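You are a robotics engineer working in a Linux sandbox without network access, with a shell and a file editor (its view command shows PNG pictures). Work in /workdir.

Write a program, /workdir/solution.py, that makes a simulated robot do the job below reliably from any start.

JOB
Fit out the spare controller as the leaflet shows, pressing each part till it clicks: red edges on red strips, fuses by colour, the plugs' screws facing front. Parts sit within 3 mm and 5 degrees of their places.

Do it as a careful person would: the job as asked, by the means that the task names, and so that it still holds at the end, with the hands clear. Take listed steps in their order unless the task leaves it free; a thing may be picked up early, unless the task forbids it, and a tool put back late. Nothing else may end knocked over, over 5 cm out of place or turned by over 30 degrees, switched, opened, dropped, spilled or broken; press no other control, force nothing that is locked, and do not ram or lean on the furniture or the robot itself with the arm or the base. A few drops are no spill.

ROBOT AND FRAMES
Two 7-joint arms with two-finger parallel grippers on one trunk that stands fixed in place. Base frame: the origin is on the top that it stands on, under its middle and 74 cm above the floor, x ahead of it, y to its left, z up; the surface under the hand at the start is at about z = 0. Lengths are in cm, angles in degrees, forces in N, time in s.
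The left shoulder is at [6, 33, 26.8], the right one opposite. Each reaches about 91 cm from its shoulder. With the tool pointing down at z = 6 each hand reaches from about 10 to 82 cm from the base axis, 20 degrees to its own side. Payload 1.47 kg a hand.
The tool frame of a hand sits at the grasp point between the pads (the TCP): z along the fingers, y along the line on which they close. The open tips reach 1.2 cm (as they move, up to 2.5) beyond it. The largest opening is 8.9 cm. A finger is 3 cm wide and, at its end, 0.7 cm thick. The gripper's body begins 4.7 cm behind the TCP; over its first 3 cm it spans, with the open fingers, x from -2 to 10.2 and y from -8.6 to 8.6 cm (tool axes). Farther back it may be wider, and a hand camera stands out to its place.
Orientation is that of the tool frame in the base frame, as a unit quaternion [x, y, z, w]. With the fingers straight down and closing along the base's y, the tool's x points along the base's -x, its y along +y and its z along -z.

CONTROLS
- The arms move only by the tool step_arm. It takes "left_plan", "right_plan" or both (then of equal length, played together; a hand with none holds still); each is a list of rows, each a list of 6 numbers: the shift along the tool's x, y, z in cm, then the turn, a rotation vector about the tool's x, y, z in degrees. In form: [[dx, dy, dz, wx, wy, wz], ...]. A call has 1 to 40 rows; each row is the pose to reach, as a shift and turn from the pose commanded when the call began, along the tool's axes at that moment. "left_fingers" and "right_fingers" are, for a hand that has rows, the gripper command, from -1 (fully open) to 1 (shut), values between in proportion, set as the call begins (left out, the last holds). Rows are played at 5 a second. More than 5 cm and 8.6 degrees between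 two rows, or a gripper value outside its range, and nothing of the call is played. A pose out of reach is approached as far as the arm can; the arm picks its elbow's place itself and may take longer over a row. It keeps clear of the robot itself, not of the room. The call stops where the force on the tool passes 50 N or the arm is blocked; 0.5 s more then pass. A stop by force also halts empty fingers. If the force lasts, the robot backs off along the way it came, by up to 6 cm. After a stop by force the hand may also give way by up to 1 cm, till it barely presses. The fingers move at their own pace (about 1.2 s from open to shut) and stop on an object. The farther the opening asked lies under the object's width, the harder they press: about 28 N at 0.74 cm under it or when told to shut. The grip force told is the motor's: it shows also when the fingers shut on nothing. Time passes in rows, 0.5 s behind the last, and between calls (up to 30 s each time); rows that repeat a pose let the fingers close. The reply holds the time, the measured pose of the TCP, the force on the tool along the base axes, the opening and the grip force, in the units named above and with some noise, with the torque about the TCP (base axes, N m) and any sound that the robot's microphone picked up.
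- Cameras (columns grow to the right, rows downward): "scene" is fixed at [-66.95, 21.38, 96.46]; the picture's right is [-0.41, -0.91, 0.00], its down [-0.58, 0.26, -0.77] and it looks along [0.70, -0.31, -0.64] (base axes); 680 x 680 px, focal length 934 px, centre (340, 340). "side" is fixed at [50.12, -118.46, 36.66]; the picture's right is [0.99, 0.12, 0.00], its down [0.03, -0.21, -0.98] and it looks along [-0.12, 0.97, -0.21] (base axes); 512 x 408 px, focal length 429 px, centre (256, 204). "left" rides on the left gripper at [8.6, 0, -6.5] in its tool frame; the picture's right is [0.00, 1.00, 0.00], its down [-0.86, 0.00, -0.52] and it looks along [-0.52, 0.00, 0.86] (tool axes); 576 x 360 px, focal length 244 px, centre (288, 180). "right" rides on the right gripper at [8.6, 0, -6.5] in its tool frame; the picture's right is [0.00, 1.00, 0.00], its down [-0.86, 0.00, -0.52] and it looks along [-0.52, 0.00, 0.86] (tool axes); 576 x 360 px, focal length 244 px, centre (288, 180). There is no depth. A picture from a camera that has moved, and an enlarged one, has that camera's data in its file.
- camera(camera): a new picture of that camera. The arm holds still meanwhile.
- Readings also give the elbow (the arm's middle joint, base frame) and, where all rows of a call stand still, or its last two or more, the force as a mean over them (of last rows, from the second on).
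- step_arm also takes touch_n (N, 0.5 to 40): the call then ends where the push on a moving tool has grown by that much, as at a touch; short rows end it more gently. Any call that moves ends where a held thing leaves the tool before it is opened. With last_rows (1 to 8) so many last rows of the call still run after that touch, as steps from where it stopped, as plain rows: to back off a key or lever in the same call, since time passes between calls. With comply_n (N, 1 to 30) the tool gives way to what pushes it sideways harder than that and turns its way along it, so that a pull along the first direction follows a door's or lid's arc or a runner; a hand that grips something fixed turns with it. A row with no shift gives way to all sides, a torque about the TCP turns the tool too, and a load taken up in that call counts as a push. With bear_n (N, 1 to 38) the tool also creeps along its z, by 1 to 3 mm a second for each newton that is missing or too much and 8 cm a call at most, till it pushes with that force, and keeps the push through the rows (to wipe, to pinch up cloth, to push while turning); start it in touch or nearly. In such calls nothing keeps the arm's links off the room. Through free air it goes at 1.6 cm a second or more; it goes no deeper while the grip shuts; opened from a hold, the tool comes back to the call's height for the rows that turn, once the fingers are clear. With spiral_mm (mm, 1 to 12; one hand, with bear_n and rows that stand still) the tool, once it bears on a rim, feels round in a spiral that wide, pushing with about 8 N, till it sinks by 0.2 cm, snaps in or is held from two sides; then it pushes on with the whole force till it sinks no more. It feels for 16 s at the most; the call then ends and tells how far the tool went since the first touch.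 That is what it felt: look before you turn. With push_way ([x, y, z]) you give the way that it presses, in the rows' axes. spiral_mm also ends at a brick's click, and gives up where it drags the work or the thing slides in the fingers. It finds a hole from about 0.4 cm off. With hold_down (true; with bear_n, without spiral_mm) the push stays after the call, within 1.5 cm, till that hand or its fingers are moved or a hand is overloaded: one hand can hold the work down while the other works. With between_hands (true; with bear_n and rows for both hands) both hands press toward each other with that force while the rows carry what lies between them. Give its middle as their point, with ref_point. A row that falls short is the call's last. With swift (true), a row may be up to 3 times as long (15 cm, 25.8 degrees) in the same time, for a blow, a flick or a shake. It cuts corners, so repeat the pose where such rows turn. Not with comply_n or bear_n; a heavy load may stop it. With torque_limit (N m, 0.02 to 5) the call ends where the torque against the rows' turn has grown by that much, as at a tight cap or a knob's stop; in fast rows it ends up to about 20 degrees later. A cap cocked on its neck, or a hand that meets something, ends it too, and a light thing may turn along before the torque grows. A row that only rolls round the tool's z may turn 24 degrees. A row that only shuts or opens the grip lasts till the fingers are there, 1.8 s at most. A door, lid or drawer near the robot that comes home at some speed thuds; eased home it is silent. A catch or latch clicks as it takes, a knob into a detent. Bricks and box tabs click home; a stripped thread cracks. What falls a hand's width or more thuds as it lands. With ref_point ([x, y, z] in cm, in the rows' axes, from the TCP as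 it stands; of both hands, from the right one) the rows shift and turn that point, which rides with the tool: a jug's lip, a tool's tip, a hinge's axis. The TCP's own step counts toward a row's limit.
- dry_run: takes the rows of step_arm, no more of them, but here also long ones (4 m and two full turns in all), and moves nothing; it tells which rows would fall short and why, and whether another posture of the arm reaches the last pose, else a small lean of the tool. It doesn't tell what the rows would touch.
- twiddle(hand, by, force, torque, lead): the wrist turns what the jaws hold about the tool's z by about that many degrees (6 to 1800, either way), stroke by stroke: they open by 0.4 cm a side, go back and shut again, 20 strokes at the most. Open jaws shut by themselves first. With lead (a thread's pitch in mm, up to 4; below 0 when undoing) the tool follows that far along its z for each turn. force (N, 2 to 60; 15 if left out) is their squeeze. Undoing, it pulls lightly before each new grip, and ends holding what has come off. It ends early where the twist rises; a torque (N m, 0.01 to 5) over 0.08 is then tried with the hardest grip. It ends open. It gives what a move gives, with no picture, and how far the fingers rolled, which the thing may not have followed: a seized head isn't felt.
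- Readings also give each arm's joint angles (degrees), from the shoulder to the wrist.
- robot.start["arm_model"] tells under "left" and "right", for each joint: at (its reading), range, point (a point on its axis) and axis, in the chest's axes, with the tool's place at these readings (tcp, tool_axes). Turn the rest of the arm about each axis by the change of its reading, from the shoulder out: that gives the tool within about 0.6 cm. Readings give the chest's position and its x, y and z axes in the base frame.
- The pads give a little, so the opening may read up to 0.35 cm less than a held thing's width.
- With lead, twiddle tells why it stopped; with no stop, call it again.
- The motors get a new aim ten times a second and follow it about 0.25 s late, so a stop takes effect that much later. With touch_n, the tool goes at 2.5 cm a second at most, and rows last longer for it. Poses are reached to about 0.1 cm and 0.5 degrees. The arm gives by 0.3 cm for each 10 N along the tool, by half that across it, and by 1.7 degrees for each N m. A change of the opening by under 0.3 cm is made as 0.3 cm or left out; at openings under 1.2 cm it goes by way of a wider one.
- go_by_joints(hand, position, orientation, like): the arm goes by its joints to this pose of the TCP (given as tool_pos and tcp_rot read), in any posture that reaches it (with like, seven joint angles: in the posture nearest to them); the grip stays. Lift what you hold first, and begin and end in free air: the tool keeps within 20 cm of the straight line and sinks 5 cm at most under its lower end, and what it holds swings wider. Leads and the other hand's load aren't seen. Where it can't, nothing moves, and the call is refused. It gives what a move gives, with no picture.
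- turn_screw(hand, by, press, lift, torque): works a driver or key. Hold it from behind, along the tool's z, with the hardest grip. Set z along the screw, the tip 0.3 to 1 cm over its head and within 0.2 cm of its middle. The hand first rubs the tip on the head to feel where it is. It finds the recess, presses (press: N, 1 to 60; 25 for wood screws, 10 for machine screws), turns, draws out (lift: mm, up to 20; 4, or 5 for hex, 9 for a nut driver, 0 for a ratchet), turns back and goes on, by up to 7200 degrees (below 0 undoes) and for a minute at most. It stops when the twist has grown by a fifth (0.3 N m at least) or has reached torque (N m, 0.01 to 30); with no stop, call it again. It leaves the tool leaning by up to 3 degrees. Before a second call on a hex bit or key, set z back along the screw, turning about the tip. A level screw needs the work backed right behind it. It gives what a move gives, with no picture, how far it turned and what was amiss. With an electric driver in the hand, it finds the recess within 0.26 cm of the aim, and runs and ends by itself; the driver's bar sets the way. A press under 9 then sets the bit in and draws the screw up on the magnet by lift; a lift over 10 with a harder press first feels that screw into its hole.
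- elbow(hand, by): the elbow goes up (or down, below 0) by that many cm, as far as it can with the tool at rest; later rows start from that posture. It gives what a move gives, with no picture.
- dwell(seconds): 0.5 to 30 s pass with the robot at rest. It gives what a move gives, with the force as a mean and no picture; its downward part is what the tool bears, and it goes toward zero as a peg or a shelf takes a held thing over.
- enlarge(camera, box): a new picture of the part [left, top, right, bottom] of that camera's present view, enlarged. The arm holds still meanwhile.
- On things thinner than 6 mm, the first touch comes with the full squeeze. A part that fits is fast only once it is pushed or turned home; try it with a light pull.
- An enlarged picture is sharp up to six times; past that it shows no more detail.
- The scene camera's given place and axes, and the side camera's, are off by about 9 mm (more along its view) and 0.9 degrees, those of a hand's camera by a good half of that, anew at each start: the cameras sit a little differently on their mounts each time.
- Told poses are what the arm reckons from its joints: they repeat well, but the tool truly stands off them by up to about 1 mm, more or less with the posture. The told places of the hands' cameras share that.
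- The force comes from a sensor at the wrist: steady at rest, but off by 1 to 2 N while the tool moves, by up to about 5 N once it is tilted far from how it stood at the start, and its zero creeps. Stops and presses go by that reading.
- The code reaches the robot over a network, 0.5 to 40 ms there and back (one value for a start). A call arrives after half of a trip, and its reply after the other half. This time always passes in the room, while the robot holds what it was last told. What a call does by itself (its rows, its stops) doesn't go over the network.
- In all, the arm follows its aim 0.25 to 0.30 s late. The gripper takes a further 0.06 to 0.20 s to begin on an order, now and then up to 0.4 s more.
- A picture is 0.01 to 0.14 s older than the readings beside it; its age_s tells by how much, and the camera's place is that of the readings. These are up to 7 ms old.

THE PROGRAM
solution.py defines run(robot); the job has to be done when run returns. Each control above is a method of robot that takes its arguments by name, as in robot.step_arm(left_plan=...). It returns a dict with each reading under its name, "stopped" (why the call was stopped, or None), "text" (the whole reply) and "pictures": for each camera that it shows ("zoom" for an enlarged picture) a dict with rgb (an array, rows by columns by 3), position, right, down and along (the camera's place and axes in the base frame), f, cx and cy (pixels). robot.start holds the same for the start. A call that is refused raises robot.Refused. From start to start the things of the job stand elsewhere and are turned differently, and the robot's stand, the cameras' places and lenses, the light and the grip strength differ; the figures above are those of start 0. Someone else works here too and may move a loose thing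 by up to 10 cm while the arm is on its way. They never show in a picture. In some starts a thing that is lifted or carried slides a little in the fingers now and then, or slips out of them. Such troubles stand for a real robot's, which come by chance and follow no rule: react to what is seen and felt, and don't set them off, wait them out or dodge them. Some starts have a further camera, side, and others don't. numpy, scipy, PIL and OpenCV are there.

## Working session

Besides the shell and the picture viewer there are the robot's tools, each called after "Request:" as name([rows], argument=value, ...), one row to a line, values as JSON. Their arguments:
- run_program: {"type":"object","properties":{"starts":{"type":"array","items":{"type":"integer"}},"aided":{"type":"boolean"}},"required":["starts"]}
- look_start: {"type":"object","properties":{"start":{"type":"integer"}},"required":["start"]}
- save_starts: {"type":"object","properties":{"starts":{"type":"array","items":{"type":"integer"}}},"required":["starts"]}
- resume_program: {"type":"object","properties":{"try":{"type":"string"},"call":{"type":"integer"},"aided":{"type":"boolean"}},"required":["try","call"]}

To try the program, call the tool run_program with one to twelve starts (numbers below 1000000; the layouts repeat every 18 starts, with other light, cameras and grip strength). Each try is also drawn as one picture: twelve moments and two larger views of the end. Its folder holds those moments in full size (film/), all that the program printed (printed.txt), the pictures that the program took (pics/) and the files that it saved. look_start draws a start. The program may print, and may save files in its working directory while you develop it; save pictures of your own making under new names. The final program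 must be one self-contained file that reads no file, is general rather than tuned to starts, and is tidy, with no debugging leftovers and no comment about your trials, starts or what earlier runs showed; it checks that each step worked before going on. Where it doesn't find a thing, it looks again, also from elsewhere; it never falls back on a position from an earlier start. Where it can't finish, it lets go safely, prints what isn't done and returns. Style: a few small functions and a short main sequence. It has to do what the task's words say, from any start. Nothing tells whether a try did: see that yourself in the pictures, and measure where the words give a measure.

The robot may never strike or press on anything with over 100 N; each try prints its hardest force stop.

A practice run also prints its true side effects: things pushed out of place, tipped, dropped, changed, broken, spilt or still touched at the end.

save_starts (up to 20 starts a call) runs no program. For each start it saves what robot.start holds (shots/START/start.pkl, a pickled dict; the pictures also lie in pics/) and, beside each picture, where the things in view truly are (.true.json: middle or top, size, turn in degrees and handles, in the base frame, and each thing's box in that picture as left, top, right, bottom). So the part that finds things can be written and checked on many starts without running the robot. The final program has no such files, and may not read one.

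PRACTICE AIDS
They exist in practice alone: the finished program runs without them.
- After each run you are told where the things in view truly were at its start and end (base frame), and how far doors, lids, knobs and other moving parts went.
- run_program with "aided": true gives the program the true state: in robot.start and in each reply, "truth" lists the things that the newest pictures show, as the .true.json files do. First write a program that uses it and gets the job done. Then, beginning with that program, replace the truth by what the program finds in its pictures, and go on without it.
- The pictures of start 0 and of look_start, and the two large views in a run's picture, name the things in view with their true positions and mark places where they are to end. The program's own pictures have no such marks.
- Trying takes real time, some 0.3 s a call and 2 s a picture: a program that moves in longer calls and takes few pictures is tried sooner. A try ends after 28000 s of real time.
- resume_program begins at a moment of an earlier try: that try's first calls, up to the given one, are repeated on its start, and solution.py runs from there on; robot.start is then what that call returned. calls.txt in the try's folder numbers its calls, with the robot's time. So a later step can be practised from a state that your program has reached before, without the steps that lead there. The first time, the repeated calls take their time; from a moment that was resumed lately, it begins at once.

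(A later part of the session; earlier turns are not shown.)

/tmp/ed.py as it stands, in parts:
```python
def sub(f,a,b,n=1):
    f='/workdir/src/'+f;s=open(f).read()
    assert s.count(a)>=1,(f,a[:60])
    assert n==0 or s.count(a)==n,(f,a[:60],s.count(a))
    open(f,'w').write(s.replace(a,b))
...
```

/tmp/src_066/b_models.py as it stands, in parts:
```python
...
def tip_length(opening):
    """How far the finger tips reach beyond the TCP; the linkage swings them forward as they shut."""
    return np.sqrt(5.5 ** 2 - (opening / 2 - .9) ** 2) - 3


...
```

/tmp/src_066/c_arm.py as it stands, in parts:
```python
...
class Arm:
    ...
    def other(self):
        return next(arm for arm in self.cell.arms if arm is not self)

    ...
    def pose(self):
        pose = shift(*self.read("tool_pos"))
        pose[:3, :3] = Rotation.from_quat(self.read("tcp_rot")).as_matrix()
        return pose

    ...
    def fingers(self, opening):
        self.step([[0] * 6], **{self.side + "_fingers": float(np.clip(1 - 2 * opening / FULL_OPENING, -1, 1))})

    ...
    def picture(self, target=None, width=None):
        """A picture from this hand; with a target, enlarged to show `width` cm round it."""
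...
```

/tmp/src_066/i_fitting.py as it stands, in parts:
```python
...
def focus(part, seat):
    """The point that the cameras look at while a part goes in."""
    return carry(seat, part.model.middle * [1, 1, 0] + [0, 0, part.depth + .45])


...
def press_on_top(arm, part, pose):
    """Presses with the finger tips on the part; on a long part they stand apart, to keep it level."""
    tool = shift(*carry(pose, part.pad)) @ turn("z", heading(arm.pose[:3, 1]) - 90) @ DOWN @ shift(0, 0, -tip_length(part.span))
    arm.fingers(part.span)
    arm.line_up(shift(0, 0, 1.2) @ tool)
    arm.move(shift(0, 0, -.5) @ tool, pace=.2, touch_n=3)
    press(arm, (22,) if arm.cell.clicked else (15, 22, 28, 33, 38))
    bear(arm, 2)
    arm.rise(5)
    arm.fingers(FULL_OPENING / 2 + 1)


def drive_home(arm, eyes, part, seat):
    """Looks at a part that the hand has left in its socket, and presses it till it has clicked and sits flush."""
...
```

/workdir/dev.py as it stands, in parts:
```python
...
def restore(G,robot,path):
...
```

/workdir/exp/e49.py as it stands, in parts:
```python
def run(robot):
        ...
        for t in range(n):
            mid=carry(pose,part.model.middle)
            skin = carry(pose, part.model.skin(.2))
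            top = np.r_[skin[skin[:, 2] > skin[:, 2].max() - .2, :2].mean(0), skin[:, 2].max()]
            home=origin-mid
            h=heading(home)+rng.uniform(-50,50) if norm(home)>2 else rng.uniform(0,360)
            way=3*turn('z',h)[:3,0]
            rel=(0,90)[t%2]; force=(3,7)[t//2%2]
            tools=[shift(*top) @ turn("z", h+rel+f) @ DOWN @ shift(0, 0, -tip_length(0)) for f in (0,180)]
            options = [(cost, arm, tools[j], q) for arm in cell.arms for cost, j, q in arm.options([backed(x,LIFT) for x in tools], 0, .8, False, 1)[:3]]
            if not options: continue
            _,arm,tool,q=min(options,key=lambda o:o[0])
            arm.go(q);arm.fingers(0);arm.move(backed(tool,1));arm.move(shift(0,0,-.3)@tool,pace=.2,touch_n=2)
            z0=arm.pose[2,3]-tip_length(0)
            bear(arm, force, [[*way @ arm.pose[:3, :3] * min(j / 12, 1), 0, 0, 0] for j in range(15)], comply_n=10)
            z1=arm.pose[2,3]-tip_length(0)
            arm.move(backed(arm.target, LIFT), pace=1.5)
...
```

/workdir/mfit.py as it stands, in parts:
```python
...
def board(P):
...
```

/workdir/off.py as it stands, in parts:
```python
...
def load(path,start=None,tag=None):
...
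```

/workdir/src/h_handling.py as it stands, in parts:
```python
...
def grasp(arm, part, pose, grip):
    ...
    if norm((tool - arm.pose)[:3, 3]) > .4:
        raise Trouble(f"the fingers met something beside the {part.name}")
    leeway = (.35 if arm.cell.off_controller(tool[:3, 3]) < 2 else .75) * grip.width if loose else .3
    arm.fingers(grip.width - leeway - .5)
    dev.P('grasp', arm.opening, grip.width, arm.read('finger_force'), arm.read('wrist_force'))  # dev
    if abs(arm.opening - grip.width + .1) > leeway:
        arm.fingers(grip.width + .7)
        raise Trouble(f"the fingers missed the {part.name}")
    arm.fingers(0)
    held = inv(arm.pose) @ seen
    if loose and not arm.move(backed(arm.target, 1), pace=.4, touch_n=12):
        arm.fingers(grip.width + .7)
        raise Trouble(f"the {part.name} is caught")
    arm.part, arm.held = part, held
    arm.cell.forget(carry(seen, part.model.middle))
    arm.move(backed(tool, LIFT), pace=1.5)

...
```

```bash
cd /workdir && python3 - <<'E'
import glob,re,numpy as np,collections
stat=collections.defaultdict(list)
for f in sorted(glob.glob('runs/0[56]*_start*/dbg.txt')):
    part='?';cur=None
    for l in open(f):
        if l.startswith('====='): part=l[6:].split(' t=')[0]; cur=None
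        if l.startswith('seated') or l.startswith('FITTED') or l.startswith('TROUBLE'):
            if cur: stat[re.sub(r' ?\d-?(pole)? ?','',part)].append((f[5:17],cur))
            cur=[] if l.startswith('seated') else None
        elif cur is not None and l.startswith('  bear'):
            m=re.search(r'bear (\d+) \d \{.*?\} \[(.*?)\] \[(.*?)\]',l)
            if m: cur.append((int(m.group(1)),np.array(m.group(2).split(),float),np.array(m.group(3).split(),float)))
for p,v in stat.items():
    d=[max(np.linalg.norm((c[1]-cur[0][1])[:2]) for c in cur) for _,cur in v]
    print(p,len(v),'drift pct',np.percentile(d,[50,90,100]).round(2),'maxforce',collections.Counter(max(c[0] for c in cur) for _,cur in v))
    for (f,cur),dd in zip(v,d):
        if dd>.25 or 'bridge' in p: print('   ',f,' '.join('%d:%s f%s'%(c[0],c[1],c[2].round()) for c in cur))
E
```

```text
? 2 drift pct [0.67 0.92 0.98] maxforce Counter({22: 1, 28: 1})
    053_start48/ 22:[ 0.89 -3.99  6.96] f[-2.  3. 22.] 22:[ 0.84 -3.99  6.95] f[-1.  0. 21.] 2:[ 0.57 -3.85  6.97] f[ 0. -0.  2.]
    053_start52/ 15:[ 7.79 -3.61  6.11] f[-1. -0. 13.] 22:[ 7.61 -3.55  5.96] f[-0.  3. 21.] 28:[ 7.43 -3.86  5.74] f[-2.  2. 27.] 28:[ 7.41 -3.87  5.74] f[-1.  0. 30.] 2:[ 6.88 -3.98  5.75] f[ 0. -1.  3.]
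stepper driver 11 drift pct [0.43 0.81 0.89] maxforce Counter({22: 6, 38: 3, 15: 2})
    058_start54/ 22:[0.09 0.74 6.17] f[-3. -0. 23.] 22:[0.08 0.73 6.17] f[-0. -1. 22.] 2:[0.02 0.34 6.19] f[ 1. -1.  2.]
    058_start54/ 22:[0.08 0.81 6.17] f[-2. -0. 23.] 22:[0.08 0.81 6.17] f[-0. -1. 22.] 2:[-0.01  0.43  6.19] f[1. 1. 2.]
    058_start54/ 22:[0.04 0.74 6.18] f[-3. -0. 24.] 22:[0.04 0.73 6.19] f[ 0.  0. 20.] 2:[-0.05  0.32  6.22] f[0. 2. 2.]
    063_start77/ 15:[5.73 0.8  6.35] f[-1. -0. 14.] 22:[5.62 0.8  6.13] f[ 0.  0. 20.] 22:[5.6  0.8  6.13] f[-0.  1. 23.] 2:[5.27 0.65 6.16] f[ 1. -1.  2.]
    064_start81/ 22:[-2.74  0.81  6.16] f[ 0.  1. 20.] 22:[-2.75  0.81  6.15] f[-1.  1. 23.] 2:[-3.07  0.58  6.22] f[-0.  0.  3.]
    065_start90/ 15:[0.1  0.9  6.25] f[-2.  2. 14.] 15:[0.01 0.86 6.18] f[-0.  1. 14.] 2:[-0.05  0.63  6.19] f[-0.  0.  3.]
    065_start91/ 15:[-0.04  0.74  5.27] f[-0.  1. 14.] 22:[-0.08  0.71  5.22] f[-1.  2. 22.] 28:[-0.17  0.72  5.22] f[-1.  1. 27.] 33:[-0.28  0.72  5.14] f[ 1.  2. 33.] 38:[-0.41  0.7   5.05] f[-0.  2. 38.] 2:[-0.93  0.67  5.05] f[ 1. -2.  4.]
    065_start91/ 15:[-0.21  0.72  5.26] f[-0.  1. 15.] 22:[-0.26  0.72  5.22] f[-2.  2. 22.] 28:[-0.38  0.7   5.16] f[-0.  3. 28.] 33:[-0.49  0.71  5.09] f[ 0.  2. 33.] 38:[-0.64  0.71  4.97] f[-1.  3. 37.] 2:[-0.99  0.73  5.02] f[ 1. -0.  4.]
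    065_start91/ 15:[-0.19  0.7   5.28] f[-0.  1. 15.] 22:[-0.28  0.71  5.25] f[-1.  2. 22.] 28:[-0.34  0.7   5.18] f[-2.  3. 28.] 33:[-0.5   0.69  5.09] f[-0.  2. 32.] 38:[-0.62  0.69  5.  ] f[-1.  3. 38.] 2:[-1.    0.71  5.02] f[ 2. -2.  3.]
    066_start100 15:[-5.71  0.8   6.42] f[-1.  0. 14.] 22:[-5.61  0.84  6.17] f[-2. -2. 22.] 22:[-5.6   0.83  6.16] f[-0. -1. 23.] 2:[-5.28  0.56  6.18] f[0. 2. 2.]
red fuse 2 drift pct [0.64 0.77 0.8 ] maxforce Counter({28: 2})
    058_start54/ 15:[ 4.66 -3.84  6.06] f[-1.  0. 15.] 22:[ 4.75 -3.8   6.01] f[-1.  0. 23.] 28:[ 4.73 -3.94  5.84] f[-1.  0. -0.] 28:[ 4.77 -3.86  5.69] f[-3. -0. 29.] 2:[ 4.56 -4.31  5.75] f[1. 0. 2.]
    063_start77/ 15:[ 4.47 -3.85  5.97] f[-1. -0. 16.] 22:[ 4.49 -3.84  5.95] f[ 0. -1. 21.] 28:[ 4.58 -3.93  5.63] f[-1. -2. 29.] 28:[ 4.63 -3.97  5.61] f[ 1. -0. 28.] 2:[ 5.06 -4.39  5.67] f[1. 1. 2.]
plug 23 drift pct [0.54 0.64 0.76] maxforce Counter({28: 15, 33: 6, 15: 2})
    058_start55/ 15:[5.04 5.05 5.9 ] f[-0.  2. 15.] 22:[5.02 5.05 5.89] f[ 0.  0. 21.] 28:[5.   5.06 5.8 ] f[-0.  0. 28.] 28:[5.   5.05 5.8 ] f[ 1.  0. 27.] 2:[4.62 4.87 5.82] f[ 2. -1.  2.]
    058_start58/ 15:[-0.7   4.92  5.92] f[-0.  2. 15.] 22:[-0.73  4.93  5.9 ] f[ 0.  0. 21.] 28:[-0.78  4.93  5.82] f[ 0.  0. 28.] 28:[-0.78  4.93  5.82] f[ 0.  0. 28.] 2:[-1.18  5.06  5.83] f[ 1. -1.  2.]
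    058_start58/ 15:[4.96 4.87 5.92] f[-0.  2. 15.] 22:[4.96 4.87 5.91] f[ 0.  2. 22.] 28:[4.94 4.93 5.82] f[ 0.  0. 27.] 28:[4.93 4.92 5.82] f[ 1. -0. 28.] 2:[4.5  5.   5.83] f[ 1. -2.  3.]
    058_start59/ 15:[4.93 5.03 5.92] f[-2. -0. 16.] 22:[4.92 5.04 5.91] f[-0. -1. 22.] 28:[4.94 4.99 5.8 ] f[-2. -1. 29.] 28:[4.94 4.98 5.8 ] f[-0. -2. 28.] 2:[5.18 4.51 5.84] f[1. 0. 2.]
    058_start60/ 15:[-0.81  4.92  5.98] f[-1.  2. 14.] 22:[-0.85  4.94  5.97] f[-0. -0. 20.] 28:[-0.86  4.94  5.85] f[ 0.  0. 27.] 28:[-0.86  4.94  5.85] f[ 0.  0. 27.] 2:[-1.3   5.05  5.89] f[ 1. -1.  2.]
    059_start62/ 15:[-0.86  4.94  5.94] f[-1. -0. 15.] 22:[-0.86  4.93  5.93] f[-0. -1. 22.] 28:[-0.83  4.89  5.81] f[ 0. -1. 28.] 28:[-0.83  4.89  5.81] f[-0.  1. 27.] 2:[-0.5   4.49  5.84] f[ 2. -0.  3.]
    059_start64/ 15:[4.98 4.97 5.91] f[-0. -0. 15.] 22:[4.95 4.95 5.9 ] f[ 0. -1. 21.] 28:[4.94 4.95 5.88] f[ 0.  0. 28.] 33:[4.96 4.95 5.81] f[ 1. -0. 33.] 33:[4.96 4.94 5.81] f[ 2. -3. 32.] 2:[4.41 4.69 5.83] f[ 1. -2.  2.]
    059_start66/ 15:[5.01 5.05 6.01] f[-0. -1. 16.] 22:[5.01 5.02 6.  ] f[-1. -1. 24.] 28:[4.97 5.02 5.88] f[-0. -0. 27.] 28:[4.97 5.02 5.88] f[ 1.  0. 28.] 2:[4.76 4.54 5.94] f[-0.  0.  3.]
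    059_start68/ 15:[5.02 4.99 5.95] f[-0.  0. 15.] 22:[5.02 4.99 5.94] f[-0.  0. 21.] 28:[5.02 4.97 5.93] f[ 0.  0. 27.] 33:[4.97 4.99 5.84] f[ 1.  0. 33.] 33:[4.97 4.99 5.84] f[ 1. -1. 32.] 2:[4.46 5.15 5.86] f[ 1. -2.  3.]
    063_start70/ 15:[5.01 4.97 5.95] f[-1. -3. 17.] 22:[5.03 4.99 5.94] f[-0. -1. 24.] 28:[5.03 4.96 5.93] f[ 2. -1. 27.] 33:[5.03 4.94 5.84] f[ 1. -1. 32.] 33:[5.04 4.94 5.84] f[ 2.  0. 33.] 2:[5.42 4.35 5.86] f[ 1. -1.  2.]
    063_start71/ 15:[4.95 5.08 5.95] f[-1. -0. 16.] 22:[4.95 5.07 5.94] f[-0. -0. 22.] 28:[4.95 5.05 5.81] f[-1. -2. 28.] 28:[4.96 5.05 5.81] f[ 0.  0. 28.] 2:[5.19 4.65 5.86] f[0. 2. 2.]
    063_start75/ 15:[4.99 5.03 5.93] f[-1. -1. 16.] 22:[4.99 5.04 5.93] f[ 0. -1. 23.] 28:[4.98 5.02 5.92] f[ 1. -0. 28.] 33:[4.98 5.01 5.81] f[ 1.  0. 32.] 33:[4.98 5.01 5.81] f[ 2.  1. 32.] 2:[4.67 4.62 5.85] f[ 3. -0.  3.]
    064_start79/ 15:[5.07 4.99 5.95] f[-0.  1. 14.] 22:[5.06 4.98 5.93] f[-1.  0. 22.] 28:[5.02 4.99 5.85] f[ 1. -1. 26.] 28:[5.02 4.99 5.85] f[-0.  0. 29.] 2:[4.47 4.76 5.83] f[-0. -2.  3.]
    064_start80/ 15:[-0.82  4.97  5.91] f[-1. -1. 15.] 22:[-0.79  4.97  5.9 ] f[-1.  0. 22.] 28:[-0.77  4.93  5.81] f[-1. -1. 30.] 28:[-0.76  4.92  5.81] f[ 0.  0. 28.] 2:[-0.45  4.54  5.85] f[1. 2. 2.]
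    064_start80/ 15:[5.06 4.94 5.84] f[-1.  1. 15.] 22:[5.06 4.93 5.83] f[ 0.  0. 21.] 28:[5.01 4.92 5.74] f[-0.  0. 27.] 28:[5.   4.92 5.74] f[ 1. -0. 28.] 2:[4.64 4.73 5.76] f[-0.  1.  4.]
    065_start86/ 15:[4.99 5.02 5.95] f[ 1.  1. 14.] 22:[4.99 5.04 5.94] f[ 0.  0. 22.] 28:[4.97 5.04 5.84] f[ 0.  1. 28.] 28:[4.97 5.04 5.84] f[ 0.  1. 28.] 2:[4.53 5.17 5.86] f[ 1. -1.  3.]
    065_start90/ 15:[5.   5.02 5.92] f[-2.  1. 16.] 22:[4.99 5.02 5.91] f[-1.  1. 21.] 28:[4.99 4.99 5.82] f[-1.  2. 27.] 28:[4.99 4.99 5.82] f[-1.  1. 29.] 2:[4.8  4.55 5.84] f[1. 2. 2.]
    065_start92/ 15:[4.95 4.99 5.97] f[-0. -1. 15.] 22:[4.96 4.96 5.96] f[ 1.  1. 21.] 28:[4.99 4.97 5.95] f[ 0.  1. 27.] 33:[4.97 4.93 5.84] f[ 1. -2. 33.] 33:[4.98 4.94 5.84] f[ 1.  1. 32.] 2:[4.88 4.23 5.88] f[0. 0. 2.]
    066_start94/ 15:[-0.78  4.94  5.9 ] f[ 0.  1. 15.] 22:[-0.79  4.93  5.89] f[ 0.  0. 21.] 28:[-0.79  4.97  5.81] f[-0.  0. 29.] 28:[-0.79  4.97  5.81] f[ 0. -1. 27.] 2:[-1.3   5.08  5.82] f[1. 0. 4.]
    066_start97/ 15:[5.03 5.07 5.95] f[-1.  0. 14.] 22:[5.02 5.06 5.94] f[-0.  1. 22.] 28:[4.97 5.05 5.86] f[ 1.  0. 27.] 28:[4.97 5.05 5.86] f[-0. -0. 28.] 2:[4.51 4.86 5.87] f[ 2. -0.  3.]
    066_start99/ 15:[5.02 4.98 5.96] f[ 0. -1. 14.] 22:[5.03 4.95 5.94] f[ 0. -0. 22.] 28:[5.   4.94 5.93] f[ 1. -2. 26.] 33:[5.02 4.94 5.82] f[-0. -0. 34.] 33:[5.01 4.94 5.82] f[-0. -2. 33.] 2:[4.51 4.71 5.83] f[ 1. -2.  4.]
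fan 16 drift pct [0.56 0.68 0.75] maxforce Counter({28: 10, 33: 5, 22: 1})
    058_start55/ 15:[-0.06  0.86  9.04] f[-0. -1. 15.] 22:[-0.05  0.84  9.03] f[-0.  0. 22.] 28:[-0.07  0.85  9.01] f[-2. -1. 30.] 33:[-0.04  0.81  8.89] f[-2. -0. 34.] 33:[-0.05  0.8   8.9 ] f[ 1. -1. 33.] 2:[0.38 0.28 8.96] f[ 0. -0.  2.]
    058_start58/ 15:[-0.    0.87  9.09] f[ 1. -0. 14.] 22:[0.01 0.87 9.08] f[-1.  0. 22.] 28:[-0.01  0.91  8.97] f[-1.  1. 28.] 28:[-0.01  0.91  8.97] f[-1.  1. 28.] 2:[-0.15  0.35  9.  ] f[0. 0. 2.]
    059_start68/ 15:[-0.02  0.94  9.01] f[-0.  1. 15.] 22:[-0.01  0.94  9.  ] f[-2.  1. 23.] 28:[-0.02  0.94  8.99] f[ 0.  1. 28.] 33:[-0.08  0.89  8.87] f[ 1.  0. 32.] 33:[-0.06  0.89  8.87] f[-1.  2. 33.] 2:[0.16 0.21 8.92] f[-1.  0.  2.]
    059_start69/ 15:[-0.17  0.83  9.09] f[-1. -1. 15.] 22:[-0.17  0.83  9.08] f[-1. -2. 23.] 28:[-0.17  0.82  9.06] f[-1. -0. 28.] 33:[-0.13  0.86  8.96] f[-1.  0. 32.] 33:[-0.13  0.86  8.96] f[-1.  1. 32.] 2:[0.36 0.7  8.98] f[-0.  0.  3.]
    063_start73/ 15:[-0.04  0.8   9.07] f[-1. -0. 14.] 22:[-0.03  0.78  9.06] f[ 0.  0. 21.] 28:[-0.02  0.79  8.94] f[-0. -1. 28.] 28:[-0.01  0.79  8.94] f[-1.  1. 29.] 2:[0.32 0.42 8.97] f[-1. -0.  3.]
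    063_start75/ 15:[0.01 0.76 9.05] f[ 0.  1. 14.] 22:[0.01 0.79 9.03] f[-2. -1. 24.] 28:[-0.02  0.76  8.95] f[-0. -0. 28.] 28:[-0.02  0.74  8.95] f[ 2.  1. 28.] 2:[-0.32  0.24  8.95] f[ 0. -0.  2.]
    064_start80/ 15:[0.   0.92 9.04] f[-2.  0. 16.] 22:[0.01 0.91 9.03] f[ 0. -1. 21.] 28:[0.01 0.86 8.92] f[-1. -0. 29.] 28:[0.02 0.85 8.92] f[ 0.  1. 28.] 2:[0.32 0.46 8.94] f[1. 2. 3.]
    064_start84/ 15:[0.02 0.83 9.08] f[ 1. -3. 16.] 22:[0.02 0.83 9.08] f[-1. -1. 24.] 28:[-0.01  0.8   8.95] f[ 1. -3. 27.] 28:[-0.01  0.79  8.95] f[ 1. -1. 29.] 2:[-0.21  0.32  8.99] f[ 2. -1.  3.]
    064_start85/ 15:[-0.09  0.85  9.09] f[-1. -2. 15.] 22:[-0.09  0.88  9.08] f[-2. -2. 23.] 28:[-0.04  0.83  8.96] f[-3. -1. 28.] 28:[-0.05  0.84  8.96] f[-2. -1. 30.] 2:[0.28 0.45 8.99] f[-2. -1.  4.]
    065_start91/ 15:[0.02 0.77 9.09] f[ 0. -1. 16.] 22:[0.06 0.74 9.01] f[-1. -2. 23.] 22:[0.07 0.74 9.01] f[ 0.  1. 21.] 2:[0.3  0.48 9.02] f[0. 0. 4.]
    066_start100 15:[-0.12  0.85  9.08] f[-2.  1. 15.] 22:[-0.1   0.85  9.07] f[-1.  2. 21.] 28:[-0.12  0.83  9.07] f[ 1.  0. 26.] 33:[-0.05  0.83  8.95] f[-1.  1. 32.] 33:[-0.05  0.83  8.95] f[ 0.  1. 34.] 2:[0.36 0.44 8.97] f[0. 2. 2.]
    066_start87/ 15:[-0.    0.79  9.04] f[-0. -2. 15.] 22:[0.03 0.81 9.02] f[ 0. -0. 23.] 28:[0.01 0.8  9.01] f[-0. -2. 28.] 33:[-0.04  0.76  8.93] f[ 3. -2. 31.] 33:[-0.03  0.76  8.93] f[ 3. -2. 31.] 2:[-0.52  0.52  8.95] f[ 2. -2.  1.]
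    066_start94/ 15:[0.01 0.95 9.03] f[-1. -0. 16.] 22:[0.02 0.97 9.02] f[-1. -1. 23.] 28:[-0.02  0.93  8.93] f[-2. -1. 30.] 28:[-0.02  0.92  8.92] f[ 0.  1. 28.] 2:[-0.12  0.34  8.95] f[-0.  0.  1.]
    066_start97/ 15:[-0.02  0.77  9.08] f[ 0. -2. 15.] 22:[-0.02  0.8   9.07] f[ 0. -2. 23.] 28:[0.01 0.79 8.96] f[-0.  2. 25.] 28:[0.01 0.79 8.96] f[-0.  0. 28.] 2:[0.46 0.57 9.02] f[1. 2. 2.]
    066_start98/ 15:[-0.01  0.77  9.02] f[ 0. -0. 15.] 22:[-0.01  0.76  9.01] f[-1.  0. 23.] 28:[0.   0.7  8.89] f[ 0. -1. 29.] 28:[0.   0.7  8.89] f[ 1. -1. 29.] 2:[0.33 0.31 8.94] f[2. 1. 2.]
    066_start99/ 15:[-0.04  0.79  9.06] f[-2. -1. 16.] 22:[-0.05  0.8   9.05] f[-0. -2. 23.] 28:[-0.03  0.79  8.93] f[-0. -1. 28.] 28:[-0.02  0.79  8.93] f[-0.  2. 27.] 2:[0.25 0.45 8.97] f[-2.  1.  4.]
relay 6 drift pct [0.35 0.4  0.43] maxforce Counter({22: 5, 15: 1})
    058_start56/ 22:[ 0.78 -4.05  7.02] f[-2.  1. 19.] 22:[ 0.77 -4.05  7.02] f[-0.  0. 22.] 2:[ 0.47 -3.91  7.02] f[-1. -1.  2.]
    059_start64/ 22:[ 0.83 -4.08  6.99] f[-0.  1. 21.] 22:[ 0.81 -4.07  6.99] f[-0. -2. 22.] 2:[ 0.48 -4.21  7.  ] f[ 0. -2.  2.]
    064_start81/ 22:[ 0.78 -4.02  6.96] f[-0. -1. 21.] 22:[ 0.79 -4.02  6.96] f[ 0. -0. 23.] 2:[ 1.1  -4.31  6.99] f[-1. -1.  1.]
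    064_start82/ 22:[ 0.84 -4.01  7.03] f[-0.  2. 21.] 22:[ 0.82 -4.    7.02] f[ 0. -0. 21.] 2:[ 0.53 -4.18  7.05] f[ 1. -2.  2.]
    065_start92/ 15:[ 0.9  -4.02  7.07] f[ 1.  1. 13.] 15:[ 0.85 -4.02  7.07] f[-0.  1. 14.] 2:[ 0.62 -3.9   7.08] f[-0. -1.  3.]
    066_start94/ 22:[ 0.78 -4.02  7.  ] f[-0.  1. 21.] 22:[ 0.76 -4.    7.  ] f[ 1. -0. 22.] 2:[ 0.45 -3.91  7.03] f[ 0. -2.  2.]
fan bridge 13 drift pct [0.69 0.94 1.3 ] maxforce Counter({28: 10, 33: 2, 22: 1})
    058_start56/ 15:[0.03 1.2  7.75] f[ 3.  3. 12.] 22:[0.03 1.34 7.79] f[-1. -0.  2.] 28:[0.03 1.12 7.29] f[-5. -3. 28.] 28:[0.03 1.12 7.28] f[-1.  1. 32.] 2:[0.04 0.8  7.41] f[ 0.  1. -0.]
    058_start61/ 15:[-0.01  0.88  7.96] f[ 0. -2. 16.] 22:[0.   0.84 7.59] f[ 1.  0. 17.] 28:[-0.01  0.89  7.79] f[ 1. -1. 29.] 28:[0.   0.91 7.79] f[-0. -0. 28.] 2:[0.41 0.62 7.93] f[-1. -2.  1.]
    059_start63/ 15:[0.03 1.13 7.82] f[ 3. -2. 13.] 22:[-0.01  1.58  7.65] f[ 1.  1. 21.] 28:[-0.01  1.69  7.52] f[ 1. -2. 27.] 28:[-0.01  1.5   7.06] f[-9.  4. 27.] 2:[0.19 0.95 7.26] f[-4. -3.  6.]
    059_start64/ 15:[-0.    0.86  7.87] f[ 2.  2. 10.] 22:[-0.02  1.55  7.61] f[ 0. -1. 24.] 28:[-0.03  1.07  7.13] f[ 1. -1. 27.] 28:[-0.    0.91  6.85] f[ 2.  4. 22.] 2:[0.22 0.67 7.41] f[0. 1. 1.]
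    059_start66/ 15:[0.02 0.84 8.06] f[-1. -0. 15.] 22:[0.05 0.98 7.93] f[-1.  1. 24.] 28:[0.02 0.95 7.86] f[-1.  0. 28.] 28:[0.02 0.95 7.85] f[-1.  0. 28.] 2:[-0.11  0.38  7.87] f[-0.  0.  0.]
    059_start68/ 15:[0.01 1.   7.81] f[ 1.  2. 11.] 22:[-0.    1.63  7.61] f[ 0.  1. 23.] 28:[-0.    1.71  7.55] f[ 1.  1. 28.] 33:[-0.    1.82  7.43] f[ 1.  0. 33.] 33:[-0.02  1.93  7.37] f[ 1.  3. 32.] 2:[-0.    1.79  7.55] f[ 0. -1.  4.]
    063_start71/ 15:[0.02 1.09 7.81] f[ 3.  1. 11.] 22:[0.03 1.62 7.63] f[ 1.  2. 22.] 28:[-0.01  1.76  7.59] f[ 1.  0. 28.] 33:[0.01 1.36 7.25] f[-10.   0.  35.] 33:[0.02 1.4  7.24] f[ 2.  0. 32.] 2:[0.23 1.07 7.26] f[ 1. -1.  4.]
    064_start83/ 15:[-0.03  1.22  7.91] f[ 3. -1. 14.] 22:[-0.01  1.74  7.39] f[ 7.  2. 13.] 28:[0.06 1.65 7.34] f[-2. -0.  1.] 28:[-0.01  2.12  6.02] f[-7. -4. 28.] 2:[0.06 2.   6.44] f[1. 1. 4.]
    065_start89/ 15:[-0.01  1.    7.79] f[ 6. -2. 12.] 22:[0.13 0.88 7.06] f[ 4.  1. 12.] 22:[0.11 0.87 7.19] f[ 1.  1. 20.] 2:[0.23 0.74 7.34] f[ 1. -3.  0.]
    066_start100 15:[-0.05  1.11  7.82] f[ 3.  0. 11.] 22:[0.2  1.39 6.93] f[2. 2. 6.] 28:[0.13 2.29 6.11] f[-1. -2.  4.] 28:[0.1  2.27 5.83] f[-1. -0. 28.] 2:[0.16 2.39 6.45] f[ 4. -0.  7.]
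    066_start96/ 15:[-0.02  1.35  7.87] f[ 3.  3. 13.] 22:[-0.03  1.98  7.5 ] f[ 6.  4. 17.] 28:[-0.06  2.04  6.21] f[0. 0. 4.] 28:[-0.05  2.07  6.05] f[-1.  2. 28.] 2:[-0.04  2.    6.34] f[ 3. -1.  4.]
    066_start97/ 15:[-0.04  0.83  8.02] f[-1. -0. 16.] 22:[-0.05  1.16  7.83] f[ 5.  1. 18.] 28:[-0.04  1.73  7.57] f[ 2. -3. 30.] 28:[0.1  1.23 7.29] f[-3. -2.  0.] 2:[0.03 1.2  7.46] f[-1.  1.  3.]
    066_start99/ 15:[-0.04  1.01  7.82] f[ 4. -1. 11.] 22:[-0.05  1.09  7.96] f[-0. -1.  1.] 28:[-0.1   1.77  7.55] f[ 1. -1. 26.] 28:[-0.1   1.95  7.51] f[ 4.  1. 25.] 2:[0.11 1.69 7.59] f[-0.  1.  3.]
processor board 11 drift pct [0.52 0.58 0.65] maxforce Counter({22: 8, 15: 3})
    059_start63/ 15:[-5.63 -3.97  5.23] f[-1.  2. 15.] 22:[-5.67 -4.01  5.03] f[-1.  0. 21.] 22:[-5.67 -4.01  5.01] f[ 1.  1. 23.] 2:[-6.14 -4.24  4.93] f[-0.  0.  1.]
    059_start64/ 15:[-5.72 -3.99  5.14] f[ 1.  0. 14.] 15:[-5.73 -3.99  5.15] f[ 1. -2. 13.] 2:[-6.04 -4.15  4.96] f[1. 0. 1.]
    059_start64/ 22:[-5.68 -3.99  5.03] f[-0.  0. 20.] 22:[-5.71 -4.    4.92] f[ 0. -0. 21.] 2:[-6.15 -4.21  4.85] f[0. 0. 3.]
    063_start77/ 22:[-5.78 -4.02  4.95] f[ 0.  2. 20.] 22:[-5.79 -4.02  4.93] f[ 0. -1. 21.] 2:[-6.26 -4.22  4.84] f[ 0. -0.  0.]
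    065_start88/ 15:[-5.66 -4.01  5.18] f[-1.  2. 14.] 22:[-5.68 -4.02  4.97] f[ 1.  1. 20.] 22:[-5.68 -4.02  4.96] f[ 1.  1. 21.] 2:[-6.2  -4.23  4.87] f[1. 2. 3.]
    065_start91/ 15:[-5.59 -3.98  5.26] f[-1.  1. 14.] 22:[-5.66 -3.91  4.95] f[-0.  1. 21.] 22:[-5.69 -3.92  4.93] f[-1.  1. 22.] 2:[-6.21 -4.19  4.85] f[-0. -0.  0.]
    065_start93/ 15:[-5.67 -3.93  5.23] f[-0.  1. 14.] 22:[-5.68 -3.94  5.18] f[ 0.  1. 21.] 22:[-5.71 -3.96  5.09] f[-1.  1. 22.] 2:[-6.18 -3.72  4.87] f[0. 0. 0.]
    066_start94/ 15:[-5.73 -3.98  5.19] f[-1.  0. 14.] 22:[-5.74 -3.99  4.95] f[-0.  2. 21.] 22:[-5.75 -3.98  4.94] f[-1.  1. 23.] 2:[-6.18 -3.8   4.88] f[ 0. -1.  1.]
```

```bash
cd /workdir && cat dev.py build.py && ls runs/066_start96 && grep -n "span\|pad" src/*.py | cut -c1-170
```

```text
import pickle,numpy as np,time,os
from PIL import Image
np.set_printoptions(precision=3,suppress=True,linewidth=200)
_f=None
TW=100
views=[]
def P(*a):
    global _f
    if _f is None: _f=open('dbg.txt','a')
    print(*a,file=_f,flush=True)
def keep(v,tag,**k):
    views.append(dict(tag=tag,rgb=v.rgb,f=v.f,centre=v.centre,told=v.told,tool=v.tool,side=v.arm.side,mount=v.arm.mount.copy(),opening=v.arm.opening,
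                      joints={a.side:a.joints for a in v.arm.cell.arms},truth=v.arm.cell.state.get('truth'),fitted=[p.fitted for p in v.arm.cell.parts],**k))
    return v
def save(name='views.pkl',**k): pickle.dump(dict(views=views,**k),open(name,'wb'))
def img(name,rgb): Image.fromarray(np.asarray(rgb,np.uint8)).save(name)
ncalls=0
last=[]
def trace(name,a,r):
    global ncalls;ncalls+=1
    extra=[l for l in r['text'].splitlines() if not l.startswith(('left','right','chest','time','truth','picture','Picture','stops so far')) and 'changed by as much' not in l] if name in('step_arm','go_by_joints') else []
    if extra: P('   ~',name,'#%d t=%.1f'%(ncalls,r['time']),[e[:TW] for e in extra])
    if 'passed its limit' in r['text'] or 'blocked' in r['text']:
        P('   BUMP',{k:np.round(v,1).tolist() if not isinstance(v,str) else v for k,v in a.items() if 'plan' not in k},[(k,r[k]) for k in r if 'joint' in k or 'tool_pos' in k or 'wrist_force' in k])
_n=0
def overlay(sights,outline,tag):
    global _n
    ims={}
    for v,m,T,o in sights:
        im=ims.setdefault(id(v),v.rgb.copy())
        for q in outline(v,m,T,o,4)[1]: im[int(round(q[1])),int(round(q[0]))]=(255,0,255)
    _n+=1
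    for k,im in enumerate(ims.values()): img('o%03d_%s_%d.png'%(_n,tag,k),im)
    P('   [o%03d]'%_n)

def checkpoint(cell,part,tag=''):
    if not tag: P('=====',part.name,'t=%.1f'%cell.state['time'],'cpu %.0f'%time.process_time())
    rel=cell.tall[1][0]
    if not os.path.exists('field.npy'): np.save('field.npy',rel.field.astype(np.float16))
    st={k:v for k,v in cell.start.items() if k not in('pictures','truth')}
    st['pictures']={k:dict(f=v['f'],shape=v['rgb'].shape) for k,v in cell.start['pictures'].items() if k in('left','right')}
    pickle.dump(dict(start=st,board=cell.board,arms=[(a.mount,a.balance,a.target,a.held,cell.parts.index(a.part) if a.part else None) for a in cell.arms],fitted=[p.fitted for p in cell.parts],
        room=cell.room,refs=[dict(rgb=v.rgb,f=v.f,centre=v.centre,told=v.told,side=v.arm.side,posture=v.posture) for v in [cell.reference] if v]*bool(tag),sightings=[tuple(s) for s in cell.sightings],time=cell.state['time'],ncalls=ncalls),open('ck%02d%s.pkl'%(cell.parts.index(part),tag),'wb'))
def restore(G,robot,path):
    d=pickle.load(open('/workdir/runs/'+path+'.pkl','rb'));run='/workdir/runs/'+path.split('/')[0]
    st=dict(d['start']);pics={k:dict(f=v['f'],rgb=np.zeros(v['shape'])) for k,v in st['pictures'].items()}
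    st.update(robot.start);st['pictures']=pics;robot.start=st
    cell=G['Cell'](robot);cell.board=d['board']
    global ncalls;ncalls=d['ncalls']
    rel=object.__new__(G['Relief']);rel.field=np.load(run+'/field.npy').astype(float);cell.tall.append((rel,cell.board))
    for p,f in zip(cell.parts,d['fitted']): p.fitted=f
    for a,(m,b,t,h,k) in zip(cell.arms,d['arms']): a.mount,a.balance,a.target,a.held,a.part=m,b,t,h,None if k is None else cell.parts[k]
    cell.sightings=[G['Sighting'](*s) for s in d['sightings']]
    def mk(r):
        t=r['told'];return G['View'](dict(rgb=r['rgb'],f=r['f'],cx=r['centre'][0]+.5,cy=r['centre'][1]+.5,position=t[:3,3],right=t[:3,0],down=t[:3,1],along=t[:3,2]),cell.arms[r['side']=='right'])
    if 'room' in d:
        cell.room=d['room']
        for r in d['refs']:
            v=mk(r);v.posture=r['posture'];cell.reference=v
    else:
        V=[mk(r) for r in pickle.load(open(run+'/views.pkl','rb'))['views'] if r['tag']=='survey'][:30]
        cell.room=G['ndimage'].distance_transform_edt(G['bare'](V,G['BENCH']))
    return cell
_el={}
def near(cell,name):
    if name not in('step_arm','go_by_joints') or cell.board is None: return
    for a in cell.arms:
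        tool,c,r=a.chain.balls(a.joints);c=c[0];t=tool[0,:3,3];w=c[-1]
        if a.side in _el:
            c0,t0=_el[a.side];de=np.linalg.norm(c[2:4]-c0[2:4],axis=1).max();dt=np.linalg.norm(t-t0)
            if de>.3:
                g=np.min([m.distance((c-p[:3,3])@p[:3,:3])-r for m,p in cell.tall],0);g[[0,1,4]]=99
                if name=='step_arm' and de>dt+2: P('   ELBOW',a.side,'#%d'%ncalls,'elbow %.1f tool %.1f gap %.1f'%(de,dt,g[2:4].min()),a.joints)
                if g[:11].min()<3: P('   NEAR',a.side,name,'#%d'%ncalls,g.argmin(),'%.1f'%g.min(),a.joints)
        _el[a.side]=c,t
import sys,glob,re
# python3 build.py [final] [extra files]
args=sys.argv[1:]
final='final' in args
extra=[a for a in args if a!='final']
files=sorted(glob.glob('/workdir/src/*.py'))+extra
text='\n\n\n'.join(open(f).read().strip('\n') for f in files)+'\n'
if final:
    text=''.join(l for l in text.splitlines(True) if not l.rstrip().endswith('# dev'))
else:
    text=text.replace('from scipy.spatial.transform import Rotation\n','from scipy.spatial.transform import Rotation\nimport sys; sys.path.insert(0,"/workdir"); import dev\n',1)
open('/workdir/solution.py','w').write(text)
compile(text,'solution.py','exec')
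print(len(text.splitlines()),'lines')
calls.txt
ck00.pkl
ck00hover.pkl
ck01.pkl
ck01hover.pkl
ck02.pkl
ck02hover.pkl
ck03.pkl
ck03hover.pkl
ck04.pkl
ck04hover.pkl
ck05.pkl
ck05hover.pkl
ck06.pkl
ck06hover.pkl
ck07.pkl
ck07hover.pkl
ck08.pkl
ck08hover.pkl
ck09.pkl
ck09hover.pkl
ck10.pkl
ck10hover.pkl
ck11.pkl
ck11hover.pkl
ck12.pkl
ck12hover.pkl
ck13.pkl
ck13hover.pkl
dbg.txt
field.npy
film
film.png
o001_track_0.png
o001_track_1.png
o002_track_0.png
o003_track_0.png
o003_track_1.png
o004_track_0.png
o004_track_1.png
o005_track_0.png
o005_track_1.png
o006_track_0.png
o006_track_1.png
o007_track_0.png
o008_track_0.png
o008_track_1.png
o009_track_0.png
o009_track_1.png
o010_track_0.png
o010_track_1.png
o011_track_0.png
o011_track_1.png
o012_track_0.png
o013_track_0.png
o013_track_1.png
o014_track_0.png
o014_track_1.png
o015_track_0.png
o015_track_1.png
o016_track_0.png
o016_track_1.png
o017_track_0.png
o018_track_0.png
o018_track_1.png
o019_track_0.png
o019_track_1.png
o020_track_0.png
o020_track_1.png
o021_track_0.png
o021_track_1.png
o022_track_0.png
o023_track_0.png
o023_track_1.png
o024_track_0.png
o024_track_1.png
o025_track_0.png
o025_track_1.png
o026_track_0.png
o027_track_0.png
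o027_track_1.png
o028_track_0.png
o028_track_1.png
o029_track_0.png
o029_track_1.png
o030_track_0.png
o030_track_1.png
o031_track_0.png
o032_track_0.png
o032_track_1.png
o033_track_0.png
o033_track_1.png
o034_track_0.png
o034_track_1.png
o035_track_0.png
o036_track_0.png
o036_track_1.png
o037_track_0.png
o037_track_1.png
o038_track_0.png
o038_track_1.png
o039_track_0.png
o039_track_1.png
o040_track_0.png
o041_track_0.png
o041_track_1.png
o042_track_0.png
o042_track_1.png
o043_track_0.png
o043_track_1.png
o044_track_0.png
o045_track_0.png
o045_track_1.png
o046_track_0.png
o046_track_1.png
o047_track_0.png
o047_track_1.png
o048_track_0.png
o049_track_0.png
o049_track_1.png
o050_track_0.png
o050_track_1.png
o051_track_0.png
o051_track_1.png
o052_track_0.png
o053_track_0.png
o053_track_1.png
o054_track_0.png
o054_track_1.png
o055_track_0.png
o055_track_1.png
o056_track_0.png
o057_track_0.png
o057_track_1.png
o058_track_0.png
o058_track_1.png
o059_track_0.png
o059_track_1.png
o060_track_0.png
o060_track_1.png
o061_track_0.png
o062_track_0.png
o062_track_1.png
o063_track_0.png
o063_track_1.png
o064_track_0.png
o064_track_1.png
pics
printed.txt
solution.py
views.pkl
src/b_parts.py:35:    def __init__(self, name, colour, model, seat, depth, rests, top, low, symmetry=1, pad_x=0, span=0, pushes=(20, 24)):
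src/b_parts.py:37:        self.pad = np.array([pad_x, 0, model.high[:, 2].max()])     # where finger tips may press on it ...
src/b_parts.py:38:        self.span = span            # ... and how far apart
src/b_parts.py:56:                      top_grips(("x", 5.05, .42)), low_grips(1.1, ("y", 2.85, 0)), pad_x=-.3, pushes=()))
src/b_parts.py:74:                      top_grips(("y", 4.82, 3.15)), by_deck, symmetry=2, span=3.7))
src/c_arm.py:67:        spans = [(0, 2, (.2, .45, .7, .9), 7.5), (3, 4, (.15, .3, .45), 7.5), (3, 4, (.6, .8, 1), 6), (4, 6, (.35,), 6)]
src/c_arm.py:69:        balls += [(p[:, a] + t * (p[:, b] - p[:, a]), radius) for a, b, ts, radius in spans for t in ts]
src/c_arm.py:115:        pad = np.r_[np.zeros(points.shape[1] - len(radii)), radii]
src/c_arm.py:119:            column = norm(points - np.clip(points, arm.base, arm.chain.point[0]), axis=-1) - pad
src/c_arm.py:121:        gaps += [np.delete(norm(points - centres[:, [k]], axis=-1) - 6 - pad, np.s_[-len(radii):-2], 1) for k in (0, 1, 4, 5)]
src/c_arm.py:124:            gaps += [norm(points - centres[:, [k]], axis=-1) - radius - pad for k, radius in enumerate(radii)]
src/c_arm.py:125:            gaps += [model.distance(carry(inv(tool), points)) - pad for model in (PALM, finger_model(self.other.opening))]
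src/h_handling.py:99:    def between_pads(shape, at_sides, at_tips):
src/h_handling.py:103:    surely, maybe = between_pads(model.body, -.25, -.25), between_pads(model, .12, .12)
src/h_handling.py:104:    if not len(surely) or not 1 < np.ptp(maybe) < min(FULL_OPENING - 2, np.ptp(between_pads(model, -.25, -.1)) + .5):
src/h_handling.py:118:        span = round(min(np.ptp(corners @ (level @ slant)[:3, 1]), FULL_OPENING - 2) + .6, 1)
src/h_handling.py:119:        fingers = finger_model(span, .1).skin(.35) - [0, 0, tip_length(span)]
src/h_handling.py:125:                pads = inv(pose) @ shift(0, 0, lift) @ tips
src/h_handling.py:126:                centre, width, cost = pinch(part.model, pads) or (0, 0, 0)
src/h_handling.py:128:                grips += [Grip(pads @ shift(0, centre, -tip_length(width)) @ turn("z", flip), width, cost) for flip in (0, 180) if width]
src/i_fitting.py:79:    tool = shift(*carry(pose, part.pad)) @ turn("z", heading(arm.pose[:3, 1]) - 90) @ DOWN @ shift(0, 0, -tip_length(part.span))
src/i_fitting.py:80:    arm.fingers(part.span)
```

```bash
cd /workdir && ls exp; head -c 600 runs/066_start96/calls.txt; echo ...; sed -n '1095,1122p' runs/066_start96/calls.txt | cut -c1-200; cat runs/053_start48/solution.py | tail -30; python3 -c "
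import pickle
d=pickle.load(open('runs/066_start96/ck12hover.pkl','rb'));print(d['ncalls'],d['time'])
d=pickle.load(open('runs/066_start100/ck12hover.pkl','rb'));print(d['ncalls'],d['time'])
d=pickle.load(open('runs/063_start71/ck12hover.pkl','rb'));print(d['ncalls'],d['time'])
d=pickle.load(open('runs/064_start83/ck12hover.pkl','rb'));print(d['ncalls'],d['time'])
"; cat src/e_cell.py
```

```text
base.py
e1.py
e2.py
e3.py
e4.py
e40.py
e41.py
e42.py
e46.py
e47.py
e48.py
e49.py
e5.py
e50.py
e51.py
e52.py
e53.py
e6.py
e60.py
e61.py
e62.py
e7.py
e8.py
survey.py
tools.py
1 2.6 s step_arm
2 5.2 s step_arm
3 8.1 s go_by_joints
4 8.2 s camera
5 8.2 s enlarge
6 8.3 s enlarge
7 8.3 s enlarge
8 8.4 s enlarge
9 11.1 s go_by_joints
10 11.1 s camera
11 11.2 s enlarge
12 11.2 s enlarge
13 11.3 s enlarge
14 11.3 s enlarge
15 13.5 s go_by_joints
16 18.6 s go_by_joints
17 18.6 s enlarge
18 20.9 s go_by_joints
19 21.0 s enlarge
20 23.6 s go_by_joints
21 23.6 s enlarge
22 29.7 s go_by_joints
23 29.8 s enlarge
24 32.1 s go_by_joints
25 32.2 s enlarge
26 35.1 s go_by_joints
27 36.6 s go_by_joints
28 40.3 s go_by_joints
29 40.4 s enlarge
30 43.1 s go_by_joints
31 43.2 s enlarge...
1095 2017.0 s step_arm
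1096 2017.0 s enlarge
1097 2017.0 s enlarge
1098 2021.8 s step_arm
1099 2023.8 s step_arm
1100 2025.8 s step_arm
1101 2027.8 s step_arm
1102 2029.8 s step_arm
1103 2031.8 s step_arm
1104 2032.7 s step_arm
1105 2034.3 s step_arm
1106 2034.4 s enlarge
1107 2034.4 s enlarge
1108 2039.6 s step_arm
1109 2040.8 s step_arm
1110 2041.8 s step_arm
1111 2044.1 s step_arm
1112 2046.3 s step_arm
1113 2048.9 s step_arm
1114 2050.6 s step_arm
1115 2052.6 s step_arm
1116 2055.4 s step_arm
1117 2056.4 s step_arm
1118 2058.8 s step_arm
1119 2058.9 s enlarge
1120 2058.9 s enlarge
1121 2065.5 s go_by_joints
1122 2066.9 s step_arm
    else: dist=lambda p: CONTROLLER.distance(carry(inv(board),p+[0,0,.3]))
    d=dist(places); ok=(d>4.3)&(d<5.5)&(room>3.8)
    for s in cell.sightings: ok&=norm(places-s.place,axis=1)>5
    cand=places[ok]; cand=cand[np.argsort(sum(abs(norm(cand-h.base,axis=1)-42)**2 for h in cell.arms))]
    cand=list(cand[::3][:12])
    pose,cl=locate(cell,part)
    free_places=lambda c,r: cand
    try: relocate(cell,part,pose,cl)
    finally: free_places=_fp
    pose,cl=inspect(cell,part,cell.sightings[-1].place)
    mid=carry(pose,part.model.middle)*[1,1,0]
    g=np.array([dist(np.array([mid+e*1.5]))[0]-dist(np.array([mid-e*1.5]))[0] for e in np.eye(3)[:2]]+[0]);g=-g/norm(g)
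    gap=dist(carry(pose,part.model.corners)*[1,1,0]).min()
    dev.P('RES hem',part.name,kind,'gap',gap,shove(cell,part,pose,g*(gap+.6)))
    cell.sightings=[cell.sightings[-1]]+[s for s in cell.sightings[:-1] if s.colour!=part.colour or part.colour=='green']

def run(robot):
    cell = Cell(robot)
    survey(cell)
    persist(uncover, cell, next(part for part in cell.parts if part.name == "fan bridge"))
    for k,kind in ((7,'leaflet'),(8,'board'),(6,'leaflet'),(9,'board'),(0,'leaflet')):
        part=cell.parts[k]
        try:
            cell.setbacks=0
            hem(cell,part,kind)
        except Exception as t: dev.P('RES no hem',part.name,repr(t)); clear_hands(cell)
        try:
            persist(install,cell,part);dev.P('RES done',part.name,cell.setbacks)
        except Trouble as t: dev.P('RES failed',t)
    dev.save(board=cell.board)
1097 2017.0
1087 1975.0
960 1745.3
913 1650.3
# ---------------------------------------------------------------- the bench

Sighting = collections.namedtuple("Sighting", "colour place area")
BENCH = np.moveaxis(np.mgrid[0:70, -60:60, 0:1][..., 0], 0, -1).astype(float)


class Cell:
    """The robot and what it knows of the bench."""

    def __init__(self, robot):
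        self.robot, self.start, self.state = robot, robot.start, dict(robot.start)
        self.arms = [Arm(self, side) for side in ("left", "right")]
        self.parts = part_list()
        self.board = None                   # the controller's pose
        self.tall = [(MAST, np.eye(4))]     # tall things, as (model, pose)
        self.room = None                    # for each point of BENCH, how far round it the bench lay bare
        self.reference = None               # a picture of the controller from before the present part was handled
        self.sightings = []                 # patches that may be parts
        self.clicked = False                # whether the present part was heard to click
        self.setbacks = 0                   # failed attempts at the present part; they make the plans vary
        self.random = np.random.default_rng(0)

    def call(self, name, **arguments):
        reply = getattr(self.robot, name)(**arguments)
        self.state.update(reply)
        self.clicked |= any(line.startswith("heard") and ("snap" in line or "click" in line) for line in reply["text"].splitlines())
        dev.trace(name, arguments, reply)  # dev
        dev.near(self, name)  # dev
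        return reply

    def check_hold(self, reply):
        for arm in self.arms:
            if arm.part and (arm.opening < .15 or f"({arm.side} hand): the held thing left" in reply["text"]):
                part, arm.part = arm.part, None
                self.expect(part, arm.pose[:3, 3])
                raise Trouble(f"the {part.name} slipped out of the fingers")

    def assembly(self):
        """The controller and the parts fitted so far, as (model, pose)."""
        return [(CONTROLLER, self.board)] + [(part.model, self.board @ part.seats[0]) for part in self.parts if part.fitted]

    def screening(self, camera, spot, reach):
        """How much (0 to 1) the mast and the assembly hide of what lies within reach of a spot."""
        around = spot + np.array(list(itertools.product(BOTH * reach, BOTH * reach, (-.3, .3))))
        return hidden([(MAST, np.eye(4)), *self.assembly()], camera, around)

    def obstacles(self):
        """What a travelling arm keeps clear of."""
        fitted = [(model.hull, pose) for model, pose in self.assembly()[-2:]] if self.board is not None else []
        return [(LITTER, np.eye(4)), *self.tall, *fitted]

    def floor(self, margin=0):
        """A function that gives the height of the bench or the assembly under points, with all boxes widened by a margin."""
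        corners = np.vstack([carry(inv(self.board) @ pose, model.corners) for model, pose in self.assembly()]).reshape(-1, 8, 3)
        low, high = corners.min(1) - margin, corners.max(1) + [margin, margin, 0]

        def height(points):
            x, y, _ = carry(inv(self.board), points).T[..., None]
            return (high[:, 2] * ((x > low[:, 0]) & (x < high[:, 0]) & (y > low[:, 1]) & (y < high[:, 1]))).max(1)

        return height

    def off_controller(self, place):
        """How far a place lies beside the controller."""
        return CONTROLLER.distance(carry(inv(self.board), np.r_[place[:2], 1]))

    def expect(self, part, place):
        self.sightings.append(Sighting(part.colour, np.r_[place[:2], 1], part.area))

    def forget(self, place, reach=2):
        self.sightings = [sighting for sighting in self.sightings if norm((sighting.place - place)[:2]) > reach]
```

```bash
cd /workdir && python3 - <<'E'
import sys;sys.path.insert(0,'/workdir')
from ed import *
sub('b_parts.py','symmetry=1, pad_x=0, span=0, pushes','symmetry=1, pad_x=0, pushes')
sub('b_parts.py','''# where finger tips may press on it ...
        self.span = span            # ... and how far apart
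''','''# where finger tips may press on it
''')
sub('b_parts.py','symmetry=2, span=3.7))','symmetry=2, pad_x=2.19))')
sub('i_fitting.py','''    """Presses with the finger tips on the part; on a long part they stand apart, to keep it level."""''','''    """Presses on the part with the shut fingers."""''')
sub('i_fitting.py','-tip_length(part.span))','-tip_length(0))')
sub('i_fitting.py','arm.fingers(part.span)','arm.fingers(0)')
E
cat > exp/e70.py <<'E'
def run(robot):
    cell=dev.restore(globals(),robot,'066_start96/ck12hover')
    arm=next(a for a in cell.arms if a.part)
    part=arm.part; arm.part=None; arm.target=arm.pose
    seat=min((cell.board@s for s in part.seats),key=lambda s:norm((s-arm.pose@arm.held)[:3,:3]))
    cell.clicked=False
    drive_home(arm,[arm,arm.other],part,seat)
    arm.other.picture(focus(part,seat),22)
E
python3 build.py exp/e70.py; sed -n 76,88p src/i_fitting.py
```

```text
1805 lines

def press_on_top(arm, part, pose):
    """Presses on the part with the shut fingers."""
    tool = shift(*carry(pose, part.pad)) @ turn("z", heading(arm.pose[:3, 1]) - 90) @ DOWN @ shift(0, 0, -tip_length(0))
    arm.fingers(0)
    arm.line_up(shift(0, 0, 1.2) @ tool)
    arm.move(shift(0, 0, -.5) @ tool, pace=.2, touch_n=3)
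    press(arm, (22,) if arm.cell.clicked else (15, 22, 28, 33, 38))
    bear(arm, 2)
    arm.rise(5)
    arm.fingers(FULL_OPENING / 2 + 1)
```

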